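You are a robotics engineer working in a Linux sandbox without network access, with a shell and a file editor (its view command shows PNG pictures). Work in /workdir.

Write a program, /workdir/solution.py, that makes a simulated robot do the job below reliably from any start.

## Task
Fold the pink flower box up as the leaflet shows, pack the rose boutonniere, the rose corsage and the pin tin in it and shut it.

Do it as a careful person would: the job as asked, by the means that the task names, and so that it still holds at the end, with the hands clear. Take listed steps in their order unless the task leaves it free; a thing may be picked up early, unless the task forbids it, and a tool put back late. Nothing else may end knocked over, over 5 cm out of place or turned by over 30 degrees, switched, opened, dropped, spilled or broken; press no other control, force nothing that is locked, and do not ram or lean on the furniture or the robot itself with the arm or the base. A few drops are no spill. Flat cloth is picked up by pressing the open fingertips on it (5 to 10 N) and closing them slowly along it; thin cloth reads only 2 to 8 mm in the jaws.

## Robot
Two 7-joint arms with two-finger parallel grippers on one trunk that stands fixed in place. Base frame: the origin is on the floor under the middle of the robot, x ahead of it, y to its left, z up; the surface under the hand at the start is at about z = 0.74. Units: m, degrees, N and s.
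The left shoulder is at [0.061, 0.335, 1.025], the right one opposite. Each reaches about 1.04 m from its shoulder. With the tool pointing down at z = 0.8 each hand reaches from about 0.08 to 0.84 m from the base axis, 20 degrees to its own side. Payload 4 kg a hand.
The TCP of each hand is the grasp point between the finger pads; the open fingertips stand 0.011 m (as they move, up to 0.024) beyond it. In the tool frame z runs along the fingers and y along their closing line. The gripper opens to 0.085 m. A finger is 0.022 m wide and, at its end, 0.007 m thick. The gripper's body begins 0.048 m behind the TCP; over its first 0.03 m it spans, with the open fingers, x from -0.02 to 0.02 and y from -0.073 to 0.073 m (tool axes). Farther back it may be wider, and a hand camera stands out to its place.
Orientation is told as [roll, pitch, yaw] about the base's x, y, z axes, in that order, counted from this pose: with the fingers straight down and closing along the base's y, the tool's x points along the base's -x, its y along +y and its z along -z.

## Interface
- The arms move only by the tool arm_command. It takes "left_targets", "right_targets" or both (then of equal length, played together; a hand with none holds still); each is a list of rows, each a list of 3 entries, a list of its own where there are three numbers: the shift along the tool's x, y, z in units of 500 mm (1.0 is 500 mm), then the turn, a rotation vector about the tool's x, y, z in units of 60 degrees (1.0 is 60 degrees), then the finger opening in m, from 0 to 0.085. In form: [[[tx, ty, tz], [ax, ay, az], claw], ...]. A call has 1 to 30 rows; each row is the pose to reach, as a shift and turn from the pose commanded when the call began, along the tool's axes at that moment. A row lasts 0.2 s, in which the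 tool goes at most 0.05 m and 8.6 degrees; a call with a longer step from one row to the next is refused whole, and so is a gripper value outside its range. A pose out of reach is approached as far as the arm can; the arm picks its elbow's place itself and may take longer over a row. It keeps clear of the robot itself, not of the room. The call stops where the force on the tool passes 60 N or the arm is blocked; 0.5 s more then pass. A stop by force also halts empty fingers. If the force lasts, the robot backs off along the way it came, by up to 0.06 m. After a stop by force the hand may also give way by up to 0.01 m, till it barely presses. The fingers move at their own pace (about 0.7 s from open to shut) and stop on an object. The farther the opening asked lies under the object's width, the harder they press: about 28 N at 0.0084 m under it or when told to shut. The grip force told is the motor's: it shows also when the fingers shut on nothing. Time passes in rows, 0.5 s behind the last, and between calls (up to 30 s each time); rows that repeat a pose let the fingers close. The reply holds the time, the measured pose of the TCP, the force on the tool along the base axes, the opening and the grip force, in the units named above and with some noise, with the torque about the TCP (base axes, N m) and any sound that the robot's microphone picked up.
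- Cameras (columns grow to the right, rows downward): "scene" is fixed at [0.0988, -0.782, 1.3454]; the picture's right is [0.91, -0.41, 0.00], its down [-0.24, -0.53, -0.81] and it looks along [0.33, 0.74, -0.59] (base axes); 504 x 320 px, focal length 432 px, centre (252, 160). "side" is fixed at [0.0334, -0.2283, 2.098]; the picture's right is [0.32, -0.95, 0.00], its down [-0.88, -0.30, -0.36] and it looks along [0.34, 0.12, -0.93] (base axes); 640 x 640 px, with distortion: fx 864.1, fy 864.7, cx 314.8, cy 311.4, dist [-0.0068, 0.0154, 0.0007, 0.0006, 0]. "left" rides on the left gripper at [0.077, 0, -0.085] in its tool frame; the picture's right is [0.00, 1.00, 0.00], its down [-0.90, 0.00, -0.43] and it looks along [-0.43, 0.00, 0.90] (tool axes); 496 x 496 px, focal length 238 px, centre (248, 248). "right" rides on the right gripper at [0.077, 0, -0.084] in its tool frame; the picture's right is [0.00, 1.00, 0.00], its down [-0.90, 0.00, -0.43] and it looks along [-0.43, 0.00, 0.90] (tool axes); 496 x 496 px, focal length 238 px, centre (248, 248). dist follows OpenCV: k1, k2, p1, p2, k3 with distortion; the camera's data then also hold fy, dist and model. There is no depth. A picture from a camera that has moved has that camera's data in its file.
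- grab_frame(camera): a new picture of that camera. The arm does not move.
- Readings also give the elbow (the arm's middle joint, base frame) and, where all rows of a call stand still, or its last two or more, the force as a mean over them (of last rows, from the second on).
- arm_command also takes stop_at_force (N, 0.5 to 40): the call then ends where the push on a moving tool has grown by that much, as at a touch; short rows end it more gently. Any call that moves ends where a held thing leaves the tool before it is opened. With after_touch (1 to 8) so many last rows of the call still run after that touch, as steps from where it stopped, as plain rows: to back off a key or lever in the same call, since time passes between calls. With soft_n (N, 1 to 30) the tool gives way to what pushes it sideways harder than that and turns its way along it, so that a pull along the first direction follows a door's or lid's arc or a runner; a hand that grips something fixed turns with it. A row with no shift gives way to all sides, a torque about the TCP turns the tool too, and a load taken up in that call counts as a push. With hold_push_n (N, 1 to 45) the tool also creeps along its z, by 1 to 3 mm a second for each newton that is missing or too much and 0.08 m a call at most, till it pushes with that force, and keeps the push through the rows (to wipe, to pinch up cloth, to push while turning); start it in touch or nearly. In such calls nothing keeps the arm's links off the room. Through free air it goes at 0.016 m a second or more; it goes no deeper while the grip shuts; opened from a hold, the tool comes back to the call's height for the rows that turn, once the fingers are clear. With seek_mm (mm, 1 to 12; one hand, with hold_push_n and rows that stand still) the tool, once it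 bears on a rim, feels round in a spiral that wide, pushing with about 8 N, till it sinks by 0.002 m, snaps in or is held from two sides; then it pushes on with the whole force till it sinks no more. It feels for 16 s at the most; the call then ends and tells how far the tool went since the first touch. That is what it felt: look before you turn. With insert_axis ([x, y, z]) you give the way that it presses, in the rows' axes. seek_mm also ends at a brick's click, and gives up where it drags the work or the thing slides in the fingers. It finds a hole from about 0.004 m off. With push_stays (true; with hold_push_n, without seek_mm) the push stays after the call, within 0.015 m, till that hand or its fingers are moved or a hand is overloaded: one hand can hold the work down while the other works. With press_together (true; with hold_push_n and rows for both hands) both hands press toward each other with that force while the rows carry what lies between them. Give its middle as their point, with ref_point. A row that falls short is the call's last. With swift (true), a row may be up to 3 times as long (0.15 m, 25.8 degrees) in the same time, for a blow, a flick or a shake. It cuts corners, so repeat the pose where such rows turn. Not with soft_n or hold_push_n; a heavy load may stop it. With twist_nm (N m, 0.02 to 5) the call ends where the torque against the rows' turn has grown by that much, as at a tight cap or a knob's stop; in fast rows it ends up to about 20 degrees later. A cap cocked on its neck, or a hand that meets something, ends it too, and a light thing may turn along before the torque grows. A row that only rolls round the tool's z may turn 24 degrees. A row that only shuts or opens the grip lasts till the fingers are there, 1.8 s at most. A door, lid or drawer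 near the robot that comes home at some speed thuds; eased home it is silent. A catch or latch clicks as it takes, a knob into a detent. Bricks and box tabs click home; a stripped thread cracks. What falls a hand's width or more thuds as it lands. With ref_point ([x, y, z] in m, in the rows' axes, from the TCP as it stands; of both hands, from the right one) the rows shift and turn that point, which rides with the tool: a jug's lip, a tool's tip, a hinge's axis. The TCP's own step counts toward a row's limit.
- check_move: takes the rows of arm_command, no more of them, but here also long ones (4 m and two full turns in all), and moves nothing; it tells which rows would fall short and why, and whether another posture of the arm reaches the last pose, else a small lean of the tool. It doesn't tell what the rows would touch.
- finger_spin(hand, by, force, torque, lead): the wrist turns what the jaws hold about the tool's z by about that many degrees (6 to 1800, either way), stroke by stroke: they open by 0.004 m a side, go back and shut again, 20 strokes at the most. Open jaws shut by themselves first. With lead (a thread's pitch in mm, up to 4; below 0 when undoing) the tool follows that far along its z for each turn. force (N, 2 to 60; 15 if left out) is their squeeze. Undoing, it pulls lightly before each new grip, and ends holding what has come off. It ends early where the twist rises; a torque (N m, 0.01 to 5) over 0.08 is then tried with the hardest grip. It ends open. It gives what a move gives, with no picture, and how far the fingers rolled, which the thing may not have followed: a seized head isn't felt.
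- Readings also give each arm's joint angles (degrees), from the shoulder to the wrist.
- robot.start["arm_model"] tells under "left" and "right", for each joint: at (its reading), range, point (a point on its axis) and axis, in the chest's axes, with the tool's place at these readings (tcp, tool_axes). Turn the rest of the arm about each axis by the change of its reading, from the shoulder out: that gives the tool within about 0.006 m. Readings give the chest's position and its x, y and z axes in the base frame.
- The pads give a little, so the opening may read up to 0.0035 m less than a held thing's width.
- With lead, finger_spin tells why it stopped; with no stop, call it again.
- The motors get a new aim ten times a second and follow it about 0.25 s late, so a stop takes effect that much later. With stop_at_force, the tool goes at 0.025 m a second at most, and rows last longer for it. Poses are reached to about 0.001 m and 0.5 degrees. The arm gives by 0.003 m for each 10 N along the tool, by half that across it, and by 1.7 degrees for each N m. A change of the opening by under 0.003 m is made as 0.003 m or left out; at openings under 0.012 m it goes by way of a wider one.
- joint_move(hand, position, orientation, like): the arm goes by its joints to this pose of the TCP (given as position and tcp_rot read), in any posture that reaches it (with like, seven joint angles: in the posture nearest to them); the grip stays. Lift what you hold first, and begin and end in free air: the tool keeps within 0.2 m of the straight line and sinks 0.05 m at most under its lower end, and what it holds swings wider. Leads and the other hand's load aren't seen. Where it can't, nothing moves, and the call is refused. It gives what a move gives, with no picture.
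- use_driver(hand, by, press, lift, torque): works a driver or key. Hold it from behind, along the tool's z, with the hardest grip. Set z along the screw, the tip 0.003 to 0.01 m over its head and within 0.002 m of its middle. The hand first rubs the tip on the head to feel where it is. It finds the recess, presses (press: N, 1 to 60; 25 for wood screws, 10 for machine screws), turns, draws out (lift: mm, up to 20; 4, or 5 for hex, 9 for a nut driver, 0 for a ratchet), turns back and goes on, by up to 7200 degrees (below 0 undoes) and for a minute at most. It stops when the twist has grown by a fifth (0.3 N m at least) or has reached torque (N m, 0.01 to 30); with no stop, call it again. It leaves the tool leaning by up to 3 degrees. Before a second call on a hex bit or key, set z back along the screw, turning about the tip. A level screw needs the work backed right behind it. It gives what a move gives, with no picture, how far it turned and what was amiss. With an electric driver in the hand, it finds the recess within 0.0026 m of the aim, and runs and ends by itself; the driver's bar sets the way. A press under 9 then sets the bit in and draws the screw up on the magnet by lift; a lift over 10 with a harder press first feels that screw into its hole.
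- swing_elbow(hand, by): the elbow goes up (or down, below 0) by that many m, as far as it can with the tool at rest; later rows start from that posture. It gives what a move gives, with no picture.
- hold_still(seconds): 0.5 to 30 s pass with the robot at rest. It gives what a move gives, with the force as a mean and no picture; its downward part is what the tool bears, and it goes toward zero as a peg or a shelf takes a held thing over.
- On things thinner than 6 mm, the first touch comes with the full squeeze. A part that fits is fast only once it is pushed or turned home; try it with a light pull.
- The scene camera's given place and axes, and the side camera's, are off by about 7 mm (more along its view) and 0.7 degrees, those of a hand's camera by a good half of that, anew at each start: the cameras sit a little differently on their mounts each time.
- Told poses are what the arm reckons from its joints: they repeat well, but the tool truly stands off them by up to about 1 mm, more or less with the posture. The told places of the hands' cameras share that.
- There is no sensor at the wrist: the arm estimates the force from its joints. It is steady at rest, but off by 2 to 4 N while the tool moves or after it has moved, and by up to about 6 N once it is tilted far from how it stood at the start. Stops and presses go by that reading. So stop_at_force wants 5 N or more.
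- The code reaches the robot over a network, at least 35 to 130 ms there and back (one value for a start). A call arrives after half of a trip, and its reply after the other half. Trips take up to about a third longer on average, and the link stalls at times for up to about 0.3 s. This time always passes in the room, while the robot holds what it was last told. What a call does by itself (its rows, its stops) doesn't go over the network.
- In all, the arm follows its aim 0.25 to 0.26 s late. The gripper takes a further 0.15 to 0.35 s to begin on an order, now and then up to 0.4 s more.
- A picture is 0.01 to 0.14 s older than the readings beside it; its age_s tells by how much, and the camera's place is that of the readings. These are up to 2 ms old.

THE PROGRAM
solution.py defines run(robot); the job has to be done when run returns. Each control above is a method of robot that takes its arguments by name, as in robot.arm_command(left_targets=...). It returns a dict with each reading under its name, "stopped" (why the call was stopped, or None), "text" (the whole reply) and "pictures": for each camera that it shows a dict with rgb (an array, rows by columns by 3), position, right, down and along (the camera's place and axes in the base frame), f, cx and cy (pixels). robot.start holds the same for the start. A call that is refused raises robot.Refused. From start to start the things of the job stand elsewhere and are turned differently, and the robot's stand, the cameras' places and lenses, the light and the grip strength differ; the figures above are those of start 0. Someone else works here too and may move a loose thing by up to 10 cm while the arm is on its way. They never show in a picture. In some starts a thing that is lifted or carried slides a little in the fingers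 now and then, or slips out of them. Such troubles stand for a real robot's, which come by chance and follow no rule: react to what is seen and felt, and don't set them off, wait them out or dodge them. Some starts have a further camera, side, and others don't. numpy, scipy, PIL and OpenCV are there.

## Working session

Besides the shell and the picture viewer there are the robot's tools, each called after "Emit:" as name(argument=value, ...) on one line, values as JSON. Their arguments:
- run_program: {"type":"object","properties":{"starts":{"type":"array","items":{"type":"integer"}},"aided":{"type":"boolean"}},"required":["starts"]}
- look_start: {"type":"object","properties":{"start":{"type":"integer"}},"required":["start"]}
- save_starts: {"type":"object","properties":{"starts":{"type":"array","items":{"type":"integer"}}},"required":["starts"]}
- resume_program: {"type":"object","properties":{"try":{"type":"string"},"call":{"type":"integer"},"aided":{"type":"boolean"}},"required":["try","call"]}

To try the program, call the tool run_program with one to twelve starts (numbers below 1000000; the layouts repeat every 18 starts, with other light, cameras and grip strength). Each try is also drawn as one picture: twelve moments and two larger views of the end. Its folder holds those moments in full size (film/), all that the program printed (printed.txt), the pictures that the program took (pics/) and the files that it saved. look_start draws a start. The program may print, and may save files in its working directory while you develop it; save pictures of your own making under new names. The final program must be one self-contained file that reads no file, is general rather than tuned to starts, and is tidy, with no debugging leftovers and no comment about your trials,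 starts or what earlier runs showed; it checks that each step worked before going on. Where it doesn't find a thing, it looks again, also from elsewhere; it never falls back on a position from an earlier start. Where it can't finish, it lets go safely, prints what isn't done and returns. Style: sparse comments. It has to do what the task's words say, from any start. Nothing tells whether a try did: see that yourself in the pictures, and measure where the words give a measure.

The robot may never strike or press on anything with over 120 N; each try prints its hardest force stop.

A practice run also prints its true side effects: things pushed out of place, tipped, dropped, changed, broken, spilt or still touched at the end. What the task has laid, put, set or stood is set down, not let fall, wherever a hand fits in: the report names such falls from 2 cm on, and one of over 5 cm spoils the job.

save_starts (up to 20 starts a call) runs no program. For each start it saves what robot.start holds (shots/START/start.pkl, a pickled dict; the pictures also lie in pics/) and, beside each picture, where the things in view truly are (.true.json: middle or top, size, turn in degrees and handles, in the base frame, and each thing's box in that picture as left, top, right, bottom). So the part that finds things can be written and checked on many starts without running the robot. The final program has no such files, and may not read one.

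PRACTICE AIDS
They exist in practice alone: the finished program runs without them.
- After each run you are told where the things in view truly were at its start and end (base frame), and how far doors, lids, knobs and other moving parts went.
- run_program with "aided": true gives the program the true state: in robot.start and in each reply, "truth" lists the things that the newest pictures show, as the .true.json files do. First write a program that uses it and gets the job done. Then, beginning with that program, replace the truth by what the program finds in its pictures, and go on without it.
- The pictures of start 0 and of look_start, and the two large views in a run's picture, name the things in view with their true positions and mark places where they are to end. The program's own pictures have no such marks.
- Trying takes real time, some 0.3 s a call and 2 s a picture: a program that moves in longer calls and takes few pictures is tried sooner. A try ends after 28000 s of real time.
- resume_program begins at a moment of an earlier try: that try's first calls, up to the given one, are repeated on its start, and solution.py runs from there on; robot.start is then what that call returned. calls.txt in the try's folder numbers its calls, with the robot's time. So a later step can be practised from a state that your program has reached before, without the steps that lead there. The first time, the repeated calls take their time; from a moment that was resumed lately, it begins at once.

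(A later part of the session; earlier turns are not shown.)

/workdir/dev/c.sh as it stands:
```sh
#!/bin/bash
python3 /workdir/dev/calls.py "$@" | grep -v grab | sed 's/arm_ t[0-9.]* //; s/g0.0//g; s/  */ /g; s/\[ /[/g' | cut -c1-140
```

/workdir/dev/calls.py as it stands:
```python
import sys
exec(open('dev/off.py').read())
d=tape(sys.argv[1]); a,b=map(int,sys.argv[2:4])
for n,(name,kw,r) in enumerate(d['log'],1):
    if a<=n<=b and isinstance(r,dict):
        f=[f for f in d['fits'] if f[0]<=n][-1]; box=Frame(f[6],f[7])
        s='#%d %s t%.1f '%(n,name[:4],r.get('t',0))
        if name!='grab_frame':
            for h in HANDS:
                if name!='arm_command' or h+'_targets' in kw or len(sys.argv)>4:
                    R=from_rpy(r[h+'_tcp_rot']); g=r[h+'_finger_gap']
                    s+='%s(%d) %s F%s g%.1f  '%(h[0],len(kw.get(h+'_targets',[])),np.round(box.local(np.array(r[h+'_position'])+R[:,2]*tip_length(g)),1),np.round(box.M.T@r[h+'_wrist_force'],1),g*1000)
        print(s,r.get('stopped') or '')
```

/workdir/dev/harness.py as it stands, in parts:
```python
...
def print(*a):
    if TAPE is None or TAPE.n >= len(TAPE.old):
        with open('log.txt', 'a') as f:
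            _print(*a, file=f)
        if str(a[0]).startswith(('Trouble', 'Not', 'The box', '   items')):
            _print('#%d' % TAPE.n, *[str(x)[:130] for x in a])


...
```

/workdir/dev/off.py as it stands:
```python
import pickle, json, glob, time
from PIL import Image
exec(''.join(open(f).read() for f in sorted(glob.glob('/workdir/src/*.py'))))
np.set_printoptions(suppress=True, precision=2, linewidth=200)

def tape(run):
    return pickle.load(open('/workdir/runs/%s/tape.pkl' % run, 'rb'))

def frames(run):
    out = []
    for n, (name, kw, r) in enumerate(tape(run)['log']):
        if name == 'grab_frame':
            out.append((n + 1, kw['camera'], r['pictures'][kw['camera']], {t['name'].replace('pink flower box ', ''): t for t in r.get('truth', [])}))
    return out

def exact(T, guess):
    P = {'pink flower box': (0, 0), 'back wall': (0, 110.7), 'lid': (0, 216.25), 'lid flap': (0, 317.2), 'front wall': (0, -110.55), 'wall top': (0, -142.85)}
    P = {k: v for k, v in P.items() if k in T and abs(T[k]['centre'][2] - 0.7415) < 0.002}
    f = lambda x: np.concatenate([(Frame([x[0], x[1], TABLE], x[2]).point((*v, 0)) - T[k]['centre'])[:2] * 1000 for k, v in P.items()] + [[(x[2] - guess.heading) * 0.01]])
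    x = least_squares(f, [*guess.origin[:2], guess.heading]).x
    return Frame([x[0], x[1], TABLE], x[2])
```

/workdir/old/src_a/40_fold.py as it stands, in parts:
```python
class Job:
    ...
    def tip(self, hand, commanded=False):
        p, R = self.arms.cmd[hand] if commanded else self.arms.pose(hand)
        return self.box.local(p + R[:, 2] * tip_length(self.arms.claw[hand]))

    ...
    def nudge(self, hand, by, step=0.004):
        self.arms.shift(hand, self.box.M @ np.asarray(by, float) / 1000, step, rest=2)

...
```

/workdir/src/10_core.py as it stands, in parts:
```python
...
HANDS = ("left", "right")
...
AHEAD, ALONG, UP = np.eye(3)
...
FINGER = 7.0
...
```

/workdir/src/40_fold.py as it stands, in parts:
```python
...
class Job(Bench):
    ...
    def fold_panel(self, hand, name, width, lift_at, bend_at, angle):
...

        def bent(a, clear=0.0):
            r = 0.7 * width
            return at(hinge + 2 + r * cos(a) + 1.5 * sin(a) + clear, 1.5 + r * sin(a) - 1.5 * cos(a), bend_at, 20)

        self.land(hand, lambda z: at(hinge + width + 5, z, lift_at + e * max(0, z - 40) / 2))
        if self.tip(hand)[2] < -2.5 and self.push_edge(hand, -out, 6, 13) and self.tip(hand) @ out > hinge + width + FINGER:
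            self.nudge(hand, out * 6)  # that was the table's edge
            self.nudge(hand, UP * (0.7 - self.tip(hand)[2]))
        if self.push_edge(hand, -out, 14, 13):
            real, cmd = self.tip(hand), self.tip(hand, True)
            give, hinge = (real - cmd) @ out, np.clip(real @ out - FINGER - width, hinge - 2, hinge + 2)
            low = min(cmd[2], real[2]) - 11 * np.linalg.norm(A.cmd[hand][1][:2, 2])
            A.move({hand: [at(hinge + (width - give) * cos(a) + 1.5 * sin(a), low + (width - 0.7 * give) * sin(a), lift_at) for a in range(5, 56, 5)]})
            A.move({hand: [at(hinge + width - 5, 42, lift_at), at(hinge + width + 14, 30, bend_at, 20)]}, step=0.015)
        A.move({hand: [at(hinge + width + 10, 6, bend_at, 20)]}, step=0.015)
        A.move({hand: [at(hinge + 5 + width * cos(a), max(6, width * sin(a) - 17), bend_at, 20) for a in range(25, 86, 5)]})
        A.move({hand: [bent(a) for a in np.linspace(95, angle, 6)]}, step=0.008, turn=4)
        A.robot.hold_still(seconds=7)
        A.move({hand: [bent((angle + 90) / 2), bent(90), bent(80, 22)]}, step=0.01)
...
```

Emit:
run_program(starts=[1,2,3,6,8,9], aided=true)

```text
start 1: the program ran to its end; ended at 936 s after 508 calls; force stops 0; side effects: none; picture: runs/065_start1/film.png
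truly, at the start (base frame, m): pink flower box middle [0.556, 0.029, 0.741], turned -14.0 degrees; rose boutonniere middle [0.534, -0.244, 0.753], turned -16.0 degrees; pink flower box inside top [0.557, 0.031, 0.743], turned -14.0 degrees; rose corsage middle [0.67, 0.513, 0.755], turned -107.0 degrees; pin tin middle [0.437, -0.273, 0.75], turned -149.0 degrees; pink flower box left lid wing middle [0.509, 0.268, 0.741], turned to 0.0 degrees (shut 90.0, open 0.0); pink flower box left back ear middle [0.471, 0.162, 0.741], turned to 0.0 degrees (shut 90.0, open 0.0); pink flower box lid middle [0.609, 0.239, 0.741], turned to 0.0 degrees (shut 90.0, open 0.0); pink flower box back wall middle [0.583, 0.137, 0.741], turned to -0.0 degrees (shut 90.0, open 0.0); pink flower box lid flap middle [0.634, 0.337, 0.741], turned to 0.0 degrees (shut 90.0, open 0.0); pink flower box left side middle [0.444, 0.058, 0.741], turned to -0.0 degrees (shut 90.0, open 0.0); pink flower box inner wall middle [0.514, -0.141, 0.741], turned to -0.0 degrees (shut 90.0, open 0.0); pink flower box wall top middle [0.521, -0.11, 0.741], turned to -0.0 degrees (shut 90.0, open 0.0); pink flower box left front ear middle [0.418, -0.047, 0.741], turned to -0.0 degrees (shut 90.0, open 0.0); pink flower box front wall middle [0.529, -0.078, 0.741], turned to -0.0 degrees (shut 90.0, open 0.0); pink flower box right lid wing middle [0.711, 0.217, 0.741], turned to 0.0 degrees (shut 90.0, open 0.0)
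truly, at the end (base frame, m): pink flower box middle [0.463, 0.006, 0.741], turned -2.0 degrees; rose boutonniere middle [0.48, 0.008, 0.756], turned -2.0 degrees; pink flower box inside top [0.463, 0.008, 0.743], turned -2.0 degrees; pin tin middle [0.466, 0.055, 0.753], turned -30.0 degrees; pink flower box wall top middle [0.46, -0.072, 0.8], turned to 82.0 degrees (shut 90.0, open 0.0); pink flower box front wall middle [0.46, -0.076, 0.771], turned to 89.6 degrees (shut 90.0, open 0.0); pink flower box left front ear middle [0.403, -0.07, 0.77], turned to 89.6 degrees (shut 90.0, open 0.0); pink flower box lid flap middle [0.461, -0.064, 0.776], turned to 88.0 degrees (shut 90.0, open 0.0); pink flower box left back ear middle [0.409, 0.087, 0.77], turned to 89.5 degrees (shut 90.0, open 0.0); pink flower box inner wall middle [0.46, -0.069, 0.772], turned to 97.2 degrees (shut 90.0, open 0.0); pink flower box back wall middle [0.466, 0.089, 0.771], turned to 87.8 degrees (shut 90.0, open 0.0); pink flower box right front ear middle [0.518, -0.074, 0.771], turned to 89.6 degrees (shut 90.0, open 0.0); pink flower box right back ear middle [0.524, 0.082, 0.771], turned to 89.5 degrees (shut 90.0, open 0.0)
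truly, parts that move: pink flower box left lid wing turns from 90 (shut) to 0 (open) degrees: 0 at the start, 0 to 155.6 on the way, 91.3 at the end; pink flower box left back ear turns from 90 (shut) to 0 (open) degrees: 0 at the start, -73.7 to 148.2 on the way, 89.5 at the end; pink flower box lid turns from 90 (shut) to 0 (open) degrees: 0 at the start, -0.3 to 91.8 on the way, 91.8 at the end; pink flower box back wall turns from 90 (shut) to 0 (open) degrees: -0 at the start, -0 to 90.4 on the way, 87.8 at the end; pink flower box lid flap turns from 90 (shut) to 0 (open) degrees: 0 at the start, 0 to 117.4 on the way, 88 at the end; pink flower box left side turns from 90 (shut) to 0 (open) degrees: -0 at the start, -0 to 159.7 on the way, 90.1 at the end; pink flower box inner wall turns from 90 (shut) to 0 (open) degrees: -0 at the start, -0 to 108.5 on the way, 97.2 at the end; pink flower box wall top turns from 90 (shut) to 0 (open) degrees: -0 at the start, -0 to 98.2 on the way, 82 at the end
#74 Trouble in folding a side up: the card hasn't stayed as it was folded
#420    items bout [18.  3. 16.] t3 cors [185. 513.  15.] t0 in [ -13. -283.   10.] t0
#453    items bout [17.  3. 16.] t3 cors [ -1. -37.  18.] t0 in [ -13. -283.   10.] t0
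#483    items bout [17.  3. 16.] t3 cors [ -1. -37.  18.] t0 in [-0. 49. 13.] t0
#508    items bout [17. -0. 16.] t3 cors [  0. -39.  18.] t0 in [ 1. 46. 13.] t0
#508 The box is folded, packed and shut.

start 2: the program ran to its end; ended at 358 s after 208 calls; force stops 0; side effects: none; picture: runs/065_start2/film.png
truly, at the start (base frame, m): pink flower box middle [0.525, 0.008, 0.741], turned -142.0 degrees; rose boutonniere middle [0.529, -0.336, 0.753], turned 21.0 degrees; pink flower box inside top [0.526, 0.006, 0.743], turned -142.0 degrees; rose corsage middle [0.582, 0.376, 0.755], turned -154.0 degrees; pin tin middle [0.44, -0.34, 0.75], turned 4.0 degrees; pink flower box left front ear middle [0.55, 0.163, 0.741], turned to -0.0 degrees (shut 90.0, open 0.0); pink flower box wall top middle [0.437, 0.121, 0.741], turned to -0.0 degrees (shut 90.0, open 0.0); pink flower box front wall middle [0.457, 0.095, 0.741], turned to -0.0 degrees (shut 90.0, open 0.0); pink flower box inner wall middle [0.417, 0.146, 0.741], turned to -0.0 degrees (shut 90.0, open 0.0); pink flower box left side middle [0.616, 0.079, 0.741], turned to -0.0 degrees (shut 90.0, open 0.0); pink flower box right lid wing middle [0.577, -0.23, 0.741], turned to 0.0 degrees (shut 90.0, open 0.0); pink flower box right back ear middle [0.5, -0.148, 0.741], turned to 0.0 degrees (shut 90.0, open 0.0); pink flower box right front ear middle [0.367, 0.022, 0.741], turned to -0.0 degrees (shut 90.0, open 0.0); pink flower box right side middle [0.433, -0.063, 0.741], turned to -0.0 degrees (shut 90.0, open 0.0); pink flower box lid middle [0.658, -0.163, 0.741], turned to 0.0 degrees (shut 90.0, open 0.0); pink flower box left back ear middle [0.682, -0.006, 0.741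], turned to 0.0 degrees (shut 90.0, open 0.0)
truly, at the end (base frame, m): pink flower box middle [0.437, 0.061, 0.741], turned -177.0 degrees; rose boutonniere middle [0.529, -0.336, 0.753], turned 21.0 degrees; pink flower box inside top [0.437, 0.059, 0.743], turned -177.0 degrees; rose corsage middle [0.582, 0.376, 0.755], turned -154.0 degrees; pin tin middle [0.44, -0.34, 0.75], turned 4.0 degrees; pink flower box back wall middle [0.443, -0.049, 0.742], turned to 0.0 degrees (shut 90.0, open 0.0); pink flower box right side middle [0.321, 0.055, 0.742], turned to 0.2 degrees (shut 90.0, open 0.0); pink flower box left side middle [0.552, 0.067, 0.742], turned to 0.3 degrees (shut 90.0, open 0.0); pink flower box inner wall middle [0.428, 0.236, 0.742], turned to -0.0 degrees (shut 90.0, open 0.0); pink flower box wall top middle [0.429, 0.204, 0.742], turned to 0.0 degrees (shut 90.0, open 0.0); pink flower box right back ear middle [0.327, -0.052, 0.742], turned to 0.4 degrees (shut 90.0, open 0.0); pink flower box left back ear middle [0.558, -0.04, 0.742], turned to 0.1 degrees (shut 90.0, open 0.0); pink flower box front wall middle [0.431, 0.172, 0.742], turned to 0.1 degrees (shut 90.0, open 0.0); pink flower box left front ear middle [0.547, 0.175, 0.742], turned to 0.1 degrees (shut 90.0, open 0.0); pink flower box right front ear middle [0.316, 0.163, 0.742], turned to 0.0 degrees (shut 90.0, open 0.0); pink flower box lid middle [0.448, -0.155, 0.742], turned to -0.0 degrees (shut 90.0, open 0.0)
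truly, parts that move: pink flower box left front ear turns from 90 (shut) to 0 (open) degrees: -0 at the start, -0 to 0.1 on the way, 0.1 at the end; pink flower box wall top turns from 90 (shut) to 0 (open) degrees: -0 at the start, -0 to -0 on the way, 0 at the end; pink flower box front wall turns from 90 (shut) to 0 (open) degrees: -0 at the start, -0 to 0.2 on the way, 0.1 at the end; pink flower box inner wall turns from 90 (shut) to 0 (open) degrees: -0 at the start, -0 to -0 on the way, -0 at the end; pink flower box left side turns from 90 (shut) to 0 (open) degrees: -0 at the start, -0 to 0.3 on the way, 0.3 at the end; pink flower box right lid wing turns from 90 (shut) to 0 (open) degrees: 0 at the start, 0 to 0 on the way, 0 at the end; pink flower box right back ear turns from 90 (shut) to 0 (open) degrees: 0 at the start, 0 to 0.4 on the way, 0.4 at the end; pink flower box right front ear turns from 90 (shut) to 0 (open) degrees: -0 at the start, -0 to -0 on the way, 0 at the end
#76 Trouble in folding a side up: the card hasn't stayed as it was folded
#119 Trouble in folding a side up: the card hasn't stayed as it was folded
#161 Trouble in folding a side up: the card hasn't stayed as it was folded
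#204 Trouble in folding a side up: the card hasn't stayed as it was folded
#208 Not done: folding a side up, folding an ear in, raising the front wall, locking the front wall, creasing the back wall, folding a

start 3: the program ran to its end; ended at 369 s after 209 calls; force stops 0; side effects: none; picture: runs/065_start3/film.png
truly, at the start (base frame, m): pink flower box middle [0.612, -0.086, 0.741], turned 3.0 degrees; rose boutonniere middle [0.614, -0.345, 0.753], turned 2.0 degrees; pink flower box inside top [0.612, -0.084, 0.743], turned 3.0 degrees; rose corsage middle [0.554, 0.343, 0.755], turned -42.0 degrees; pin tin middle [0.463, -0.372, 0.75], turned -98.0 degrees; pink flower box left lid wing middle [0.496, 0.127, 0.741], turned to 0.0 degrees (shut 90.0, open 0.0); pink flower box lid middle [0.6, 0.13, 0.741], turned to 0.0 degrees (shut 90.0, open 0.0); pink flower box lid flap middle [0.595, 0.231, 0.741], turned to 0.0 degrees (shut 90.0, open 0.0); pink flower box left back ear middle [0.491, 0.015, 0.741], turned to 0.0 degrees (shut 90.0, open 0.0); pink flower box back wall middle [0.606, 0.025, 0.741], turned to -0.0 degrees (shut 90.0, open 0.0); pink flower box right lid wing middle [0.704, 0.139, 0.741], turned to 0.0 degrees (shut 90.0, open 0.0); pink flower box right back ear middle [0.722, 0.028, 0.741], turned to 0.0 degrees (shut 90.0, open 0.0); pink flower box left side middle [0.497, -0.092, 0.741], turned to -0.0 degrees (shut 90.0, open 0.0); pink flower box left front ear middle [0.503, -0.2, 0.741], turned to -0.0 degrees (shut 90.0, open 0.0); pink flower box inner wall middle [0.622, -0.261, 0.741], turned to -0.0 degrees (shut 90.0, open 0.0); pink flower box wall top middle [0.62, -0.229, 0.741],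 turned to -0.0 degrees (shut 90.0, open 0.0)
truly, at the end (base frame, m): pink flower box middle [0.433, -0.038, 0.741], turned -3.0 degrees; rose boutonniere middle [0.614, -0.345, 0.753], turned 2.0 degrees; pink flower box inside top [0.433, -0.037, 0.743], turned -3.0 degrees; rose corsage middle [0.554, 0.343, 0.755], turned -42.0 degrees; pin tin middle [0.463, -0.372, 0.75], turned -98.0 degrees; pink flower box back wall middle [0.438, 0.072, 0.741], turned to -0.0 degrees (shut 90.0, open 0.0); pink flower box left side middle [0.318, -0.033, 0.742], turned to 0.1 degrees (shut 90.0, open 0.0); pink flower box inner wall middle [0.426, -0.213, 0.742], turned to -0.0 degrees (shut 90.0, open 0.0); pink flower box wall top middle [0.427, -0.181, 0.742], turned to 0.0 degrees (shut 90.0, open 0.0); pink flower box right side middle [0.549, -0.043, 0.742], turned to 0.3 degrees (shut 90.0, open 0.0); pink flower box left back ear middle [0.323, 0.074, 0.742], turned to 0.5 degrees (shut 90.0, open 0.0); pink flower box front wall middle [0.428, -0.149, 0.742], turned to 0.0 degrees (shut 90.0, open 0.0); pink flower box right back ear middle [0.554, 0.064, 0.742], turned to 0.3 degrees (shut 90.0, open 0.0); pink flower box right front ear middle [0.544, -0.151, 0.742], turned to 0.1 degrees (shut 90.0, open 0.0); pink flower box left front ear middle [0.313, -0.141, 0.742], turned to 0.0 degrees (shut 90.0, open 0.0); pink flower box lid middle [0.443, 0.178, 0.741], turned to 0.0 degrees (shut 90.0, open 0.0)
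truly, parts that move: pink flower box left lid wing turns from 90 (shut) to 0 (open) degrees: 0 at the start, 0 to 0 on the way, 0 at the end; pink flower box lid turns from 90 (shut) to 0 (open) degrees: 0 at the start, -0.1 to 0 on the way, 0 at the end; pink flower box lid flap turns from 90 (shut) to 0 (open) degrees: 0 at the start, 0 to 0 on the way, 0 at the end; pink flower box left back ear turns from 90 (shut) to 0 (open) degrees: 0 at the start, 0 to 0.5 on the way, 0.5 at the end; pink flower box back wall turns from 90 (shut) to 0 (open) degrees: -0 at the start, -0 to 0.1 on the way, -0 at the end; pink flower box right lid wing turns from 90 (shut) to 0 (open) degrees: 0 at the start, 0 to 0 on the way, 0 at the end; pink flower box right back ear turns from 90 (shut) to 0 (open) degrees: 0 at the start, 0 to 0.3 on the way, 0.3 at the end; pink flower box left side turns from 90 (shut) to 0 (open) degrees: -0 at the start, -0.5 to 0.1 on the way, 0.1 at the end
#75 Trouble in folding a side up: the card hasn't stayed as it was folded
#120 Trouble in folding a side up: the card hasn't stayed as it was folded
#163 Trouble in folding a side up: the card hasn't stayed as it was folded
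#205 Trouble in folding a side up: the card hasn't stayed as it was folded
#209 Not done: folding a side up, folding an ear in, raising the front wall, locking the front wall, creasing the back wall, folding a

start 6: the program ran to its end; ended at 883 s after 479 calls; force stops 0; side effects: none; picture: runs/065_start6/film.png
truly, at the start (base frame, m): pink flower box middle [0.377, -0.125, 0.741], turned 19.0 degrees; rose boutonniere middle [0.381, -0.398, 0.753], turned -16.0 degrees; pink flower box inside top [0.377, -0.123, 0.743], turned 19.0 degrees; rose corsage middle [0.657, 0.313, 0.755], turned 104.0 degrees; pin tin middle [0.47, -0.344, 0.75], turned 8.0 degrees; pink flower box back wall middle [0.342, -0.02, 0.741], turned to -0.0 degrees (shut 90.0, open 0.0); pink flower box right back ear middle [0.452, 0.014, 0.741], turned to 0.0 degrees (shut 90.0, open 0.0); pink flower box inner wall middle [0.433, -0.29, 0.741], turned to -0.0 degrees (shut 90.0, open 0.0); pink flower box lid middle [0.308, 0.08, 0.741], turned to -0.0 degrees (shut 90.0, open 0.0); pink flower box right lid wing middle [0.406, 0.117, 0.741], turned to 0.0 degrees (shut 90.0, open 0.0); pink flower box wall top middle [0.423, -0.26, 0.741], turned to -0.0 degrees (shut 90.0, open 0.0); pink flower box front wall middle [0.412, -0.23, 0.741], turned to -0.0 degrees (shut 90.0, open 0.0); pink flower box right front ear middle [0.521, -0.19, 0.741], turned to -0.0 degrees (shut 90.0, open 0.0); pink flower box right side middle [0.487, -0.088, 0.741], turned to -0.0 degrees (shut 90.0, open 0.0); pink flower box left back ear middle [0.233, -0.059, 0.741], turned to 0.0 degrees (shut 90.0, open 0.0); pink flower box left lid wing middle [0.208, 0.05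, 0.741], turned to 0.0 degrees (shut 90.0, open 0.0)
truly, at the end (base frame, m): pink flower box middle [0.394, -0.018, 0.741], turned -6.0 degrees; rose boutonniere middle [0.413, -0.018, 0.756], turned -6.0 degrees; rose corsage middle [0.386, -0.057, 0.758], turned -1.0 degrees; pin tin middle [0.396, 0.033, 0.753], turned 129.0 degrees; pink flower box wall top middle [0.386, -0.096, 0.8], turned to 81.3 degrees (shut 90.0, open 0.0); pink flower box right front ear middle [0.443, -0.102, 0.771], turned to 89.6 degrees (shut 90.0, open 0.0); pink flower box front wall middle [0.386, -0.099, 0.771], turned to 89.6 degrees (shut 90.0, open 0.0); pink flower box lid flap middle [0.387, -0.088, 0.776], turned to 88.0 degrees (shut 90.0, open 0.0); pink flower box back wall middle [0.402, 0.064, 0.771], turned to 87.8 degrees (shut 90.0, open 0.0); pink flower box inner wall middle [0.387, -0.092, 0.772], turned to 97.9 degrees (shut 90.0, open 0.0); pink flower box left back ear middle [0.345, 0.066, 0.771], turned to 89.5 degrees (shut 90.0, open 0.0); pink flower box right back ear middle [0.459, 0.054, 0.771], turned to 89.5 degrees (shut 90.0, open 0.0); pink flower box left front ear middle [0.329, -0.09, 0.771], turned to 89.6 degrees (shut 90.0, open 0.0)
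truly, parts that move: pink flower box back wall turns from 90 (shut) to 0 (open) degrees: -0 at the start, -0 to 90.4 on the way, 87.8 at the end; pink flower box right back ear turns from 90 (shut) to 0 (open) degrees: 0 at the start, -68 to 142.9 on the way, 89.5 at the end; pink flower box inner wall turns from 90 (shut) to 0 (open) degrees: -0 at the start, -0 to 109.2 on the way, 97.9 at the end; pink flower box lid turns from 90 (shut) to 0 (open) degrees: -0 at the start, -0.3 to 91.8 on the way, 91.8 at the end; pink flower box right lid wing turns from 90 (shut) to 0 (open) degrees: 0 at the start, 0 to 157.2 on the way, 92.2 at the end; pink flower box wall top turns from 90 (shut) to 0 (open) degrees: -0 at the start, -0 to 98.3 on the way, 81.3 at the end; pink flower box front wall turns from 90 (shut) to 0 (open) degrees: -0 at the start, -0.1 to 90.5 on the way, 89.6 at the end; pink flower box right front ear turns from 90 (shut) to 0 (open) degrees: -0 at the start, -68.1 to 143.2 on the way, 89.6 at the end
#373    items bout [19.  1. 16.] t3 cors [231. 350.  15.] t0 in [ 106. -321.   10.] t0
#405    items bout [21.  1. 16.] t3 cors [ -2. -40.  18.] t0 in [ 110. -321.   10.] t0
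#435    items bout [22.  1. 16.] t3 cors [ -2. -39.  18.] t0 in [-0. 50. 13.] t0
#443 Trouble in shutting the lid: a place is out of reach
#479    items bout [21. -2. 16.] t3 cors [ -2. -43.  18.] t0 in [-1. 47. 13.] t0
#479 The box is folded, packed and shut.

start 8: the program ran to its end; ended at 896 s after 496 calls; force stops 0; side effects: none; picture: runs/065_start8/film.png
truly, at the start (base frame, m): pink flower box middle [0.411, -0.052, 0.741], turned 0.0 degrees; rose boutonniere middle [0.519, -0.305, 0.753], turned 22.0 degrees; pink flower box inside top [0.411, -0.05, 0.743], turned 0.0 degrees; rose corsage middle [0.341, 0.386, 0.755], turned -78.0 degrees; pin tin middle [0.298, -0.32, 0.75], turned -146.0 degrees; pink flower box right lid wing middle [0.514, 0.169, 0.741], turned to 0.0 degrees (shut 90.0, open 0.0); pink flower box right back ear middle [0.526, 0.057, 0.741], turned to 0.0 degrees (shut 90.0, open 0.0); flower box leaflet middle [0.691, 0.012, 0.873], turned -81.0 degrees; pink flower box lid middle [0.409, 0.165, 0.741], turned to 0.0 degrees (shut 90.0, open 0.0); pink flower box back wall middle [0.41, 0.059, 0.741], turned to -0.0 degrees (shut 90.0, open 0.0); pink flower box lid flap middle [0.409, 0.265, 0.741], turned to 0.0 degrees (shut 90.0, open 0.0); pink flower box right side middle [0.527, -0.051, 0.741], turned to -0.0 degrees (shut 90.0, open 0.0); pink flower box inner wall middle [0.412, -0.227, 0.741], turned to -0.0 degrees (shut 90.0, open 0.0); pink flower box left lid wing middle [0.305, 0.167, 0.741], turned to 0.0 degrees (shut 90.0, open 0.0); pink flower box wall top middle [0.412, -0.195, 0.741], turned to -0.0 degrees (shut 90.0, open 0.0); pink flower box right front ear middle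 [0.527, -0.158, 0.741], turned to -0.0 degrees (shut 90.0, open 0.0)
truly, at the end (base frame, m): pink flower box middle [0.401, -0.045, 0.741], turned 4.0 degrees; rose boutonniere middle [0.455, -0.008, 0.753], turned -117.0 degrees; pink flower box inside top [0.401, -0.043, 0.743], turned 4.0 degrees; rose corsage middle [0.402, -0.084, 0.758], turned -173.0 degrees; pin tin middle [0.4, 0.006, 0.753], turned -24.0 degrees; pink flower box wall top middle [0.406, -0.123, 0.8], turned to 81.1 degrees (shut 90.0, open 0.0); pink flower box front wall middle [0.406, -0.127, 0.771], turned to 89.6 degrees (shut 90.0, open 0.0); pink flower box back wall middle [0.396, 0.037, 0.771], turned to 87.8 degrees (shut 90.0, open 0.0); pink flower box lid flap middle [0.406, -0.115, 0.776], turned to 88.0 degrees (shut 90.0, open 0.0); pink flower box right back ear middle [0.453, 0.037, 0.771], turned to 89.5 degrees (shut 90.0, open 0.0); pink flower box inner wall middle [0.406, -0.12, 0.772], turned to 98.1 degrees (shut 90.0, open 0.0); pink flower box right front ear middle [0.463, -0.12, 0.771], turned to 89.6 degrees (shut 90.0, open 0.0); pink flower box left front ear middle [0.349, -0.127, 0.771], turned to 89.6 degrees (shut 90.0, open 0.0); pink flower box left back ear middle [0.339, 0.03, 0.771], turned to 89.5 degrees (shut 90.0, open 0.0); pink flower box lid middle [0.401, -0.038, 0.8], turned to 91.8 degrees (shut 90.0, open 0.0)
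truly, parts that move: pink flower box right lid wing turns from 90 (shut) to 0 (open) degrees: 0 at the start, 0 to 155.3 on the way, 91.2 at the end; pink flower box right back ear turns from 90 (shut) to 0 (open) degrees: 0 at the start, -68.3 to 145.5 on the way, 89.5 at the end; pink flower box lid turns from 90 (shut) to 0 (open) degrees: 0 at the start, -0.9 to 91.8 on the way, 91.8 at the end; pink flower box back wall turns from 90 (shut) to 0 (open) degrees: -0 at the start, -0 to 90.4 on the way, 87.8 at the end; pink flower box lid flap turns from 90 (shut) to 0 (open) degrees: 0 at the start, 0 to 117.1 on the way, 88 at the end; pink flower box right side turns from 90 (shut) to 0 (open) degrees: -0 at the start, -0 to 158 on the way, 89.6 at the end; pink flower box inner wall turns from 90 (shut) to 0 (open) degrees: -0 at the start, -0 to 108.9 on the way, 98.1 at the end; pink flower box left lid wing turns from 90 (shut) to 0 (open) degrees: 0 at the start, 0 to 155.6 on the way, 91.4 at the end
#363 Trouble in packing the rose boutonniere: stopped in row 1 (right hand): the held thing left the tool; the commanded pose is now th
#374 Trouble in packing the rose boutonniere: stopped in row 3 (right hand): the force on the tool changed by as much as was asked; the
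#397 Trouble in packing the rose boutonniere: the rose boutonniere isn't rightly in the jaws
#407    items bout [63. 32. 13.] t157 cors [-36. 432.  15.] t0 in [-117. -271.   10.] t0
#437    items bout [63. 32. 13.] t157 cors [ -0. -39.  18.] t0 in [-117. -271.   10.] t0
#471    items bout [55. 35. 13.] t132 cors [ -2. -38.  18.] t0 in [ 1. 52. 13.] t0
#496    items bout [57. 32. 13.] t132 cors [ -0. -41.  18.] t0 in [ 2. 49. 13.] t0
#496 The box is folded, packed and shut.

start 9: the program ran to its end; ended at 865 s after 482 calls; force stops 0; side effects: none; picture: runs/065_start9/film.png
truly, at the start (base frame, m): pink flower box middle [0.34, -0.202, 0.741], turned -13.0 degrees; rose boutonniere middle [0.489, -0.494, 0.753], turned -27.0 degrees; pink flower box inside top [0.34, -0.2, 0.743], turned -13.0 degrees; rose corsage middle [0.322, 0.243, 0.755], turned 139.0 degrees; pin tin middle [0.586, -0.463, 0.75], turned 84.0 degrees; pink flower box lid middle [0.39, 0.009, 0.741], turned to 0.0 degrees (shut 90.0, open 0.0); pink flower box back wall middle [0.365, -0.094, 0.741], turned to -0.0 degrees (shut 90.0, open 0.0); pink flower box left lid wing middle [0.289, 0.036, 0.741], turned to 0.0 degrees (shut 90.0, open 0.0); pink flower box right lid wing middle [0.492, -0.012, 0.741], turned to 0.0 degrees (shut 90.0, open 0.0); pink flower box lid flap middle [0.413, 0.107, 0.741], turned to 0.0 degrees (shut 90.0, open 0.0); pink flower box left back ear middle [0.252, -0.07, 0.741], turned to 0.0 degrees (shut 90.0, open 0.0); pink flower box right back ear middle [0.477, -0.123, 0.741], turned to 0.0 degrees (shut 90.0, open 0.0); pink flower box left side middle [0.227, -0.175, 0.741], turned to -0.0 degrees (shut 90.0, open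 0.0); pink flower box right side middle [0.453, -0.228, 0.741], turned to -0.0 degrees (shut 90.0, open 0.0); pink flower box right front ear middle [0.428, -0.333, 0.741], turned to -0.0 degrees (shut 90.0, open 0.0); pink flower box inner wall middle [0.3, -0.372, 0.741], turned to -0.0 degrees (shut 90.0, open 0.0)
truly, at the end (base frame, m): pink flower box middle [0.398, -0.092, 0.741], turned -7.0 degrees; rose boutonniere middle [0.414, -0.097, 0.756], turned -7.0 degrees; pink flower box inside top [0.398, -0.09, 0.743], turned -7.0 degrees; rose corsage middle [0.392, -0.135, 0.758], turned 4.0 degrees; pin tin middle [0.403, -0.043, 0.753], turned -157.0 degrees; pink flower box wall top middle [0.388, -0.17, 0.8], turned to 82.5 degrees (shut 90.0, open 0.0); pink flower box right front ear middle [0.445, -0.177, 0.771], turned to 89.6 degrees (shut 90.0, open 0.0); pink flower box front wall middle [0.388, -0.173, 0.771], turned to 89.6 degrees (shut 90.0, open 0.0); pink flower box lid flap middle [0.389, -0.162, 0.776], turned to 87.9 degrees (shut 90.0, open 0.0); pink flower box inner wall middle [0.389, -0.166, 0.772], turned to 96.8 degrees (shut 90.0, open 0.0); pink flower box back wall middle [0.408, -0.01, 0.771], turned to 87.8 degrees (shut 90.0, open 0.0); pink flower box left front ear middle [0.331, -0.163, 0.771], turned to 89.6 degrees (shut 90.0, open 0.0); pink flower box left back ear middle [0.35, -0.007, 0.771], turned to 89.5 degrees (shut 90.0, open 0.0); pink flower box right back ear middle [0.464, -0.021, 0.771], turned to 89.5 degrees (shut 90.0, open 0.0); pink flower box lid middle [0.399, -0.085, 0.8], turned to 91.8 degrees (shut 90.0, open 0.0)
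truly, parts that move: pink flower box lid turns from 90 (shut) to 0 (open) degrees: 0 at the start, -0.3 to 91.8 on the way, 91.8 at the end; pink flower box back wall turns from 90 (shut) to 0 (open) degrees: -0 at the start, -0.1 to 90.4 on the way, 87.8 at the end; pink flower box left lid wing turns from 90 (shut) to 0 (open) degrees: 0 at the start, 0 to 155.3 on the way, 91.3 at the end; pink flower box right lid wing turns from 90 (shut) to 0 (open) degrees: 0 at the start, 0 to 154.6 on the way, 90.8 at the end; pink flower box lid flap turns from 90 (shut) to 0 (open) degrees: 0 at the start, 0 to 115.9 on the way, 87.9 at the end; pink flower box left back ear turns from 90 (shut) to 0 (open) degrees: 0 at the start, -74.5 to 144.7 on the way, 89.5 at the end; pink flower box right back ear turns from 90 (shut) to 0 (open) degrees: 0 at the start, -69.9 to 143.3 on the way, 89.5 at the end; pink flower box left side turns from 90 (shut) to 0 (open) degrees: -0 at the start, -0 to 159.9 on the way, 89.6 at the end
#390    items bout [17.  1. 16.] t3 cors [-143.  388.   15.] t0 in [ 232. -344.   10.] t0
#426    items bout [16. -2. 16.] t3 cors [ -1. -42.  18.] t0 in [ 230. -347.   10.] t0
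#457    items bout [17. -3. 16.] t3 cors [ -0. -43.  18.] t0 in [-0. 49. 13.] t0
#482    items bout [17. -5. 16.] t3 cors [  0. -45.  18.] t0 in [ 0. 47. 13.] t0
#482 The box is folded, packed and shut.
```

```bash
cd /workdir; dev/c.sh 065_start3 48 70 all | sed 's/l([0-9]*) [^r]*//' | cut -c1-70; echo OLD; dev/c.sh 061_start3 48 66 all | sed 's/l([0-9]*) [^r]*//' | cut -c1-70
```

```text
#48 r(0) [-0.1 -129.6 200.2] F[0.8 -1.4 1.6] 
#49 r(0) [-0.2 -129.6 200.3] F[0.9 -1.4 1.5] 
#50 r(0) [-0.2 -129.6 200.3] F[0.8 -1.4 1.6] 
#52 r(12) [-157.3 -0.4 39. ] F[0.1 0.5 1.8] 
#53 r(4) [-157.2 0.1 4. ] F[1.8 1.7 3.8] 
#54 r(4) [-157.8 -0. -0.5] F[1.9 0.9 3.1] 
#55 r(3) [-157.6 0.1 -1.7] F[0.9 0.8 2.4] 
#56 r(3) [-157.7 0.1 -2.5] F[1.3 1.6 1.8] 
#57 r(3) [-157.5 0.4 -3.6] F[1.2 1.8 0.8] 
#58 r(3) [-157.9 0.3 -4.6] F[1.3 1.9 1.5] 
#59 r(3) [-154.6 -0.5 -4.4] F[-2.2 0.4 2.9] 
#60 r(3) [-154.7 -0.5 -4.3] F[-3.3 -0. 2.9] 
#61 r(4) [-158.5 -0. -5. ] F[1.8 1.6 1.8] 
#62 r(4) [-158.9 -0.2 1.1] F[-0.2 4.1 -1.3] 
#63 r(4) [-151.9 0.6 1.3] F[-1.2 2. 1.4] 
#64 r(4) [-145.6 0.3 2.4] F[-1.4 0.8 6.4] 
#65 r(4) [-161.8 -44.3 5.5] F[0.7 2. 1.3] 
#66 r(13) [-103.9 -45.3 41.4] F[1.5 0.8 0.6] 
#67 r(12) [-56.2 -44.9 12.5] F[-0.6 -0.2 1.7] 
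#68 hold t128.2 r(0) [-56.5 -45. 12. ] F[1.2 0.4 0.6] 
#69 r(9) [-126.7 -44.8 41.3] F[2.3 1.3 0.2] 
#70 r(2) [-126.4 -45.4 89.8] F[1. -0.1 0.1] 
OLD
#48 r(0) [-0.6 -130.6 200.2] F[0.9 0.2 2.3] 
#49 r(0) [-0.7 -130.6 200.2] F[0.9 0.3 2.3] 
#50 r(0) [-0.7 -130.6 200.2] F[0.9 0.2 2.3] 
#52 r(12) [-156.9 0.1 39.9] F[0.2 0.3 2. ] 
#53 r(4) [-157.1 -0.3 4.2] F[2.2 1.1 1.7] 
#54 r(4) [-157.5 -0.1 -0.1] F[3. 1.2 3.8] 
#55 r(4) [-150. 0.2 -0.5] F[-0.8 1.7 0.8] 
#56 r(4) [-148.8 0.1 -0.4] F[-9.9 1.7 2.9] 
#57 r(3) [-148.6 0. -0.4] F[-11.1 2.9 2.8] 
#58 r(11) [-126.7 0.2 44.8] F[-9.5 0.4 7.3] 
#59 r(6) [-163.1 -44.2 29.3] F[1.4 -0.1 1.2] 
#60 r(2) [-159.5 -44.3 5.4] F[0. 1.6 1.6] 
#61 r(13) [-103.3 -44.6 41.8] F[-3.9 2.2 0.4] 
#62 r(12) [-60.1 -44.6 23.1] F[-12.8 -1.4 27.2] 
#63 hold t123.7 r(0) [-56.8 -44.8 17.1] F[-6.5 -0.5 14.6] 
#64 r(9) [-123.4 -44.8 41.5] F[1.4 0.1 -0.4] 
#65 r(2) [-123.6 -45. 90.3] F[2.7 -0. 0.6] 
#66 r(4) [-123.4 -44.8 200. ] F[0.3 0.6 0.3] 
```

```bash
cd /workdir; for r in 061_start1 061_start2 061_start3 061_start5 061_start7 061_start12 065_start1 065_start6 065_start8 065_start9 047_start0 047_start14 047_start15 047_start17 047_start22; do echo $r $(dev/c.sh $r 40 345 all | python3 -c "
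import sys,re
L=sys.stdin.read().split('\n'); out=[]
for a,b in zip(L,L[1:]):
    for h in 'lr':
        m=re.search(r' %s\(11\) \[(\S+) (\S+) (\S+)\]'%h,b); p=re.search(r' %s\([34]\) \[(\S+) (\S+) (\S+)\]'%h,a)
        if m and p and float(p[3])<5 and float(m[3])>20:
            x,y,z=map(float,p.groups())
            if y>330: out.append('f%.1f/%.1f'%(y-7-49-292.7,z))
            elif y>150: out.append('w%.1f/%.1f'%(abs(x)-7-51-82.1,z))
            else: out.append('s%.1f/%.1f'%(abs(x)-7-58.4-86.5,z))
print(*out)"); done
```

```text
061_start1 s-1.7/-1.4 s-3.7/3.4 w4.5/-3.1 w-3.9/1.7 f-0.3/-0.1
061_start2 s-2.7/-1.3 s-2.1/0.5 w0.1/-1.8 w-4.5/1.3 f0.6/-0.3
061_start3 s-3.3/-0.4 s-2.3/1.6 w-6.2/-0.5 w-4.3/0.6 f-3.0/-0.3
061_start5 s-2.5/-0.2 s-2.5/0.5 w-2.0/-1.3 w-4.5/0.8 f-0.8/-0.1
061_start7 s-2.5/-0.4 s-3.2/-0.2 w-4.7/1.5 f-1.2/-0.2
061_start12 s-2.4/-0.1 s-2.5/1.5 f-0.5/-0.4
065_start1 s-2.2/-0.1 w-2.6/0.8 w-4.3/0.7
065_start6 s-2.7/-0.8 s-2.4/-0.7 w-1.8/-1.1 w-1.8/0.3
065_start8 s-2.3/-0.7 w-4.2/-0.2 f-0.6/-0.1
065_start9 s-2.9/-0.1 w-2.1/-0.2 w-3.5/0.9 f-1.6/-0.3
047_start0 s-2.4/-0.3 s-2.7/0.1 w-4.4/-0.3 w-3.4/1.5
047_start14 s-1.6/-0.3 s-3.5/0.7 w-3.4/-0.3 f-1.0/-0.3
047_start15 s-3.7/0.2 w-5.0/-2.9 w-4.2/0.5
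047_start17 s-2.2/-1.2 s-2.9/0.3
047_start22 w-1.7/-0.3 w-3.8/0.1
```

```bash
cd /workdir; python3 - <<'E'
p='src/40_fold.py'; s=open(p).read()
s=s.replace("self.nudge(hand, UP * (0.7 - self.tip(hand)[2]))","self.nudge(hand, -UP * (self.tip(hand, True)[2] + 1))")
s=s.replace("np.clip(real @ out - FINGER - width, hinge - 2, hinge + 2)","min(real @ out - FINGER - width, hinge - 1)")
open(p,'w').write(s)
E
dev/c.sh 065_start6 435 446 all; grep -A8 "shutting the lid" runs/065_start6/log.txt | head -8| cut -c1-220; echo; dev/c.sh 065_start8 352 407 all | sed 's/l([0-9]*) [^r]*//' | grep -v "r(6)\|r(0)" | cut -c1-100; grep -A22 "packing the rose bout" runs/065_start8/log.txt | grep "spot\|tray" | cut -c1-170
```

```text
#435 l(0) [4.6 322.5 356.9] F[1.8 2.8 -0.8] r(3) [0.9 -60.1 215.3] F[-2.8 -1. -1.9] g60.0 
#436 l(0) [4.7 322.3 356.8] F[1.7 2.8 -0.7] r(14) [68. -314.5 362.5] F[-1.9 0.3 -0.9] g60.0 
#437 l(0) [4.6 322.4 356.9] F[1.7 2.7 -0.6] r(6) [69.5 -314.1 357.2] F[-1.9 -0.3 -0.3] 
#438 l(2) [4.6 322.4 356.9] F[1.6 2.6 -0.8] r(0) [69.5 -314.1 357.2] F[-1.6 -0.3 -0.1] 
#441 l(0) [5.1 322.4 356.9] F[1.2 1.3 -1.3] r(15) [-0.2 -130.1 199.3] F[-3. -0.3 0.5] 
#442 l(14) [0.8 300.3 229. ] F[0.2 1.3 -1.9] r(0) [-0. -130.4 199.5] F[-3. 1.4 0.3] 
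#443 l(9) [1. 295.6 118.6] F[0. 1. -2.4] r(0) [0.1 -130.3 199.6] F[-4. 0.7 0. ] 
#444 l(3) [0.5 296.4 120.4] F[0.8 1.8 -2. ] r(0) [-0. -130.3 199.5] F[-4. 0.7 0. ] 
#445 l(5) [-0.2 294. 245.8] F[1.4 1.8 -1.6] r(0) [-0. -130.3 199.5] F[-3.7 0.8 -0.3] 
#446 l(0) [-0.2 294. 245.5] F[1.4 1.3 -0.9] r(3) [0.2 -154.2 266.1] F[-4.3 -0.8 -1.7] 
#435 t=780 shutting the lid
  #440 fit2 0.91 [ 0.392 -0.014] 84.3 back=39 w-=95 w+=96 flap=64 | T bw=39 fw=90 iw=98 lbe=86 llw=90 lf=64 rbe=86 rfe=90 rlw=93 wt=81 | off [2.4 0. ] -0.3 t0
  #443 left hand out of reach, approached as far as the arm can: row 6 (row 6: joint 1, 6 at its end (1 is at the shoulder); short by 0.004 m and 2.0 degrees)
Trouble in shutting the lid: a place is out of reach
  #444 left hand out of reach, approached as far as the arm can: row 1 (row 1: joint 1, 6 at its end (1 is at the shoulder); short by 0.021 m and 0.0 degrees)
  #455 fit2 0.92 [ 0.392 -0.014] 84.4 back=39 w-=95 w+=96 flap=64 | T bw=39 fw=90 iw=98 lbe=86 llw=90 lf=64 rbe=86 rfe=90 rlw=93 wt=81 | off [2.2 0.2] -0.4 t0
  #455 fit2 0.47 [0.4   0.064] 85.5 back=88 w-=94 w+=90 flap=-40 lid=83 | T bw=39 fw=90 iw=98 lbe=86 llw=90 lf=64 rbe=86 rfe=90 rlw=93 wt=81 | off [ -0.2 -77.9] -1.5 t0
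  #459 fit2 0.96 [ 0.392 -0.014] 84.5 back=39 w-=95 w+=96 flap=64 | T bw=39 fw=90 iw=98 lbe=86 llw=90 lf=64 rbe=86 rfe=90 rlw=93 wt=81 | off [1.9 0.3] -0.5 t0

#357 r(2) [94.8 -280.8 40.5] F[-0.6 -0.6 -0.7] g10.8 
#358 r(2) [95.1 -281.5 90.4] F[0.9 0.3 -0.4] g10.8 
#359 r(10) [-0.3 1.6 90.1] F[1. -0.3 -0.9] g10.8 
#360 r(2) [0.2 1.2 90.3] F[1. 0. -0.5] g10.8 
#362 r(2) [-1.1 0.6 59.9] F[0.4 0.2 0.6] g7.6 
#363 r(3) [-1.2 0.5 60. ] F[0.2 -0. 0.6] g7.6 stopped in row 1 (right hand): the held thing left the
#364 r(3) [-1.1 0.6 130.4] F[-0.3 -0.9 0.7] g7.6 
#365 r(4) [-1.4 0.3 235.9] F[1.1 -0.5 -0.6] g7.6 
#366 r(12) [15.7 -322.5 357.2] F[-0.3 -0.6 -0.6] g7.6 
#370 r(13) [-60.5 3.5 126.1] F[1.7 1.3 0.6] g7.6 
#372 r(13) [16.6 27.2 108.9] F[1.6 -1.5 0.1] g35.6 
#373 r(2) [34.9 36.1 74.4] F[1.3 -1.3 0.7] g35.6 
#374 r(4) [61.1 48.2 24. ] F[0.2 -0.9 0.4] g35.6 stopped in row 3 (right hand): the force on the to
#375 r(3) [28.9 33. 84.8] F[1.9 -0.4 -0.1] g35.6 
#377 r(13) [18.5 -323. 356.6] F[1. -1.1 -0.7] g35.6 
#382 r(13) [-60.2 2.7 125.9] F[0.8 0.9 0.1] 
#384 r(13) [15.3 62.5 107.3] F[0.5 -1.2 -0.1] g36.0 
#385 r(2) [34.8 57.7 72.3] F[1. -0.8 -0.3] g36.0 
#386 r(4) [67.9 50.7 13.4] F[-0.6 0.9 5.7] g36.0 
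#396 r(4) [70.9 50.6 13.4] F[1.5 -0.2 3.9] g6.4 
#398 r(3) [35.4 58.2 73.3] F[0.6 -1. -0.5] g36.0 
#400 r(13) [18. -322.6 357.8] F[1.5 0.4 0. ] g36.0 
#405 r(13) [-59.6 3.4 126.7] F[1.5 0. -0.1] 
#407 r(3) [-59.1 2.3 215.7] F[1.4 -0.1 0. ] 
  #342 spot right [ 0.501 -0.312] 26 l69 | T ([0.519, -0.305, 0.753], 22.0, 3)
  #345 spot right [ 0.502 -0.312] 23 l64 | T ([0.519, -0.305, 0.753], 22.0, 3)
  #371 tray 1669 [67. 51.] -106 l75 | T (array([59., 43., 13.]), -130.0, 132)
  #383 tray 1717 [69. 50.] -100 l76 | T (array([60., 41., 13.]), -126.0, 132)
  #406 tray 2150 [68. 49.] -101 l73 | T (array([63., 32., 13.]), -108.0, 157)
The rose boutonniere stays in the tray as it fell.
  #411 spot left [0.343 0.385] 98 l53 | T ([0.341, 0.386, 0.755], -78.0, 0)
  #414 spot left [0.341 0.385] 98 l50 | T ([0.341, 0.386, 0.755], -78.0, 0)
  #436 tray 4251 [  0. -40.] -172 l88 | T (array([ -0., -39.,  18.]), -173.0, 0)
  #446 spot right [ 0.294 -0.319] 102 l55 | T ([0.298, -0.32, 0.75], -146.0, 0)
  #449 spot right [ 0.295 -0.319] 102 l52 | T ([0.298, -0.32, 0.75], -146.0, 0)
  #470 tray 2257 [ 4. 50.] 132 l73 | T (array([ 1., 52., 13.]), -24.0, 0)
```

```bash
cd /workdir; cat > dev/jj.py <<'E'
exec(open('/workdir/dev/off.py').read())
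import sys
t=tape(sys.argv[1]); h=sys.argv[2]
for n in range(int(sys.argv[3]),int(sys.argv[4])+1):
    name,kw,r=t['log'][n-1]
    if isinstance(r,dict) and (kw.get(h+'_targets') or kw.get('hand')==h): print(n,name[:5],np.round(r[h+'_position'],2),np.round(r[h+'_joint angles']).astype(int))
print(t['start']['arm_model'][h]['range'])
E
python3 dev/jj.py 065_start6 left 395 468
cat > dev/lim.py <<'E'
exec(open('/workdir/dev/off.py').read())
import sys
for run in sys.argv[1:]:
    t=tape(run); L=open('/workdir/runs/%s/log.txt'%run).read().split('\n')
    marks=[(int(l.split()[0][1:]),''.join(w[0] for w in l.split()[2:])) for l in L if l.startswith('#') and ' t=' in l]
    out={}
    for n,(name,kw,r) in enumerate(t['log'],1):
        if not isinstance(r,dict) or name!='arm_command': continue
        for h in HANDS:
            q=np.array(r[h+'_joint angles']); lo,hi=np.array(t['start']['arm_model'][h]['range']).T
            m=np.minimum(q-lo,hi-q)
            if m.min()<8 and kw.get(h+'_targets'):
                k=([w for a,w in marks if a<n][-1],h[0],int(m.argmin())+1); out[k]=min(out.get(k,99),int(m.min()))
    print(run,*['%s:%s%d=%d'%(*k,v) for k,v in out.items()])
E
python3 dev/lim.py 061_start1 061_start2 061_start3 061_start5 061_start7 061_start12 065_start1 065_start6 065_start8 065_start9 047_start0 047_start14 047_start15 047_start17 047_start22
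```

```text
395 arm_c [0.55 0.33 0.98] [-23  33 -39  83  21  72 -28]
396 arm_c [ 0.39 -0.05  0.98] [ 17  43 -62  79  38  80  17]
397 arm_c [ 0.39 -0.05  0.85] [ 19  51 -56  90  46  64  10]
399 arm_c [ 0.39 -0.05  0.82] [ 20  54 -54  91  48  61   8]
400 arm_c [ 0.39 -0.05  0.77] [ 21  58 -51  93  52  56   6]
401 arm_c [ 0.39 -0.05  0.78] [ 21  58 -51  93  52  56   6]
402 arm_c [ 0.39 -0.05  0.87] [ 18  50 -58  89  45  66  11]
403 arm_c [0.4  0.05 0.89] [  2  44 -62 100  43  64  17]
405 arm_c [0.4  0.05 0.97] [  0  38 -67  92  36  75  23]
406 arm_c [0.42 0.31 1.12] [-67 -14 -54 102 -17  67  16]
407 arm_c [0.42 0.31 1.12] [-67 -14 -54 102 -17  67  16]
438 arm_c [0.42 0.31 1.12] [-67 -14 -54 102 -17  67  16]
442 arm_c [0.42 0.29 0.99] [-142  -31 -104  103  -44   89  -35]
443 arm_c [0.42 0.3  0.87] [-175  -65 -115  104  -65  118    4]
444 arm_c [0.42 0.3  0.87] [-175  -64 -115  104  -64  118    4]
445 arm_c [0.42 0.3  1.  ] [-175  -44 -118  101  -56  117  -12]
449 joint [0.42 0.31 1.12] [  4  -8  -1 104   2  64  -6]
452 arm_c [0.42 0.31 1.12] [  4  -8  -1 104   2  64  -5]
456 arm_c [0.42 0.31 1.12] [  4  -8  -1 104   2  64  -5]
461 arm_c [0.42 0.29 0.99] [ -6  14   6 104 -22  70 -64]
462 arm_c [0.42 0.24 0.85] [-25  48  -1 112 -52  68 -18]
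464 arm_c [0.41 0.12 0.86] [ -9  39  -6 121 -63  53 -26]
465 arm_c [0.4  0.04 0.84] [ 44  30  16 111 -31  38 -91]
[[-175.0, 175.0], [-126.0, 126.0], [-175.0, 175.0], [2.0, 145.0], [-175.0, 175.0], [-117.0, 117.0], [-175.0, 175.0]]
061_start1
061_start2 fasu:l4=4 faei:l4=5
061_start3 fasu:r4=5 faei:r4=5
061_start5 fasu:l4=4 faei:l4=6 ctbw:r4=6 falw:r4=6 ftlf:r4=3 stboif:r4=3 stl:r4=4
061_start7 fasu:r4=4 faei:r4=4 faei:l4=7
061_start12 fasu:l4=5 faei:l4=6
065_start1
065_start6 fasu:r4=4 faei:r4=5 faei:l4=5 stl:l6=0
065_start8 fasu:r4=4 faei:r4=4 faei:l4=4 ptpt:r4=5
065_start9 fasu:r4=3 faei:r4=4
047_start0 fasu:r4=6 faei:r4=6
047_start14 fasu:r4=4 faei:r4=4
047_start15 fasu:r4=5 faei:r4=6
047_start17
047_start22 fasu:r4=4 faei:r4=5 faei:l4=4
```

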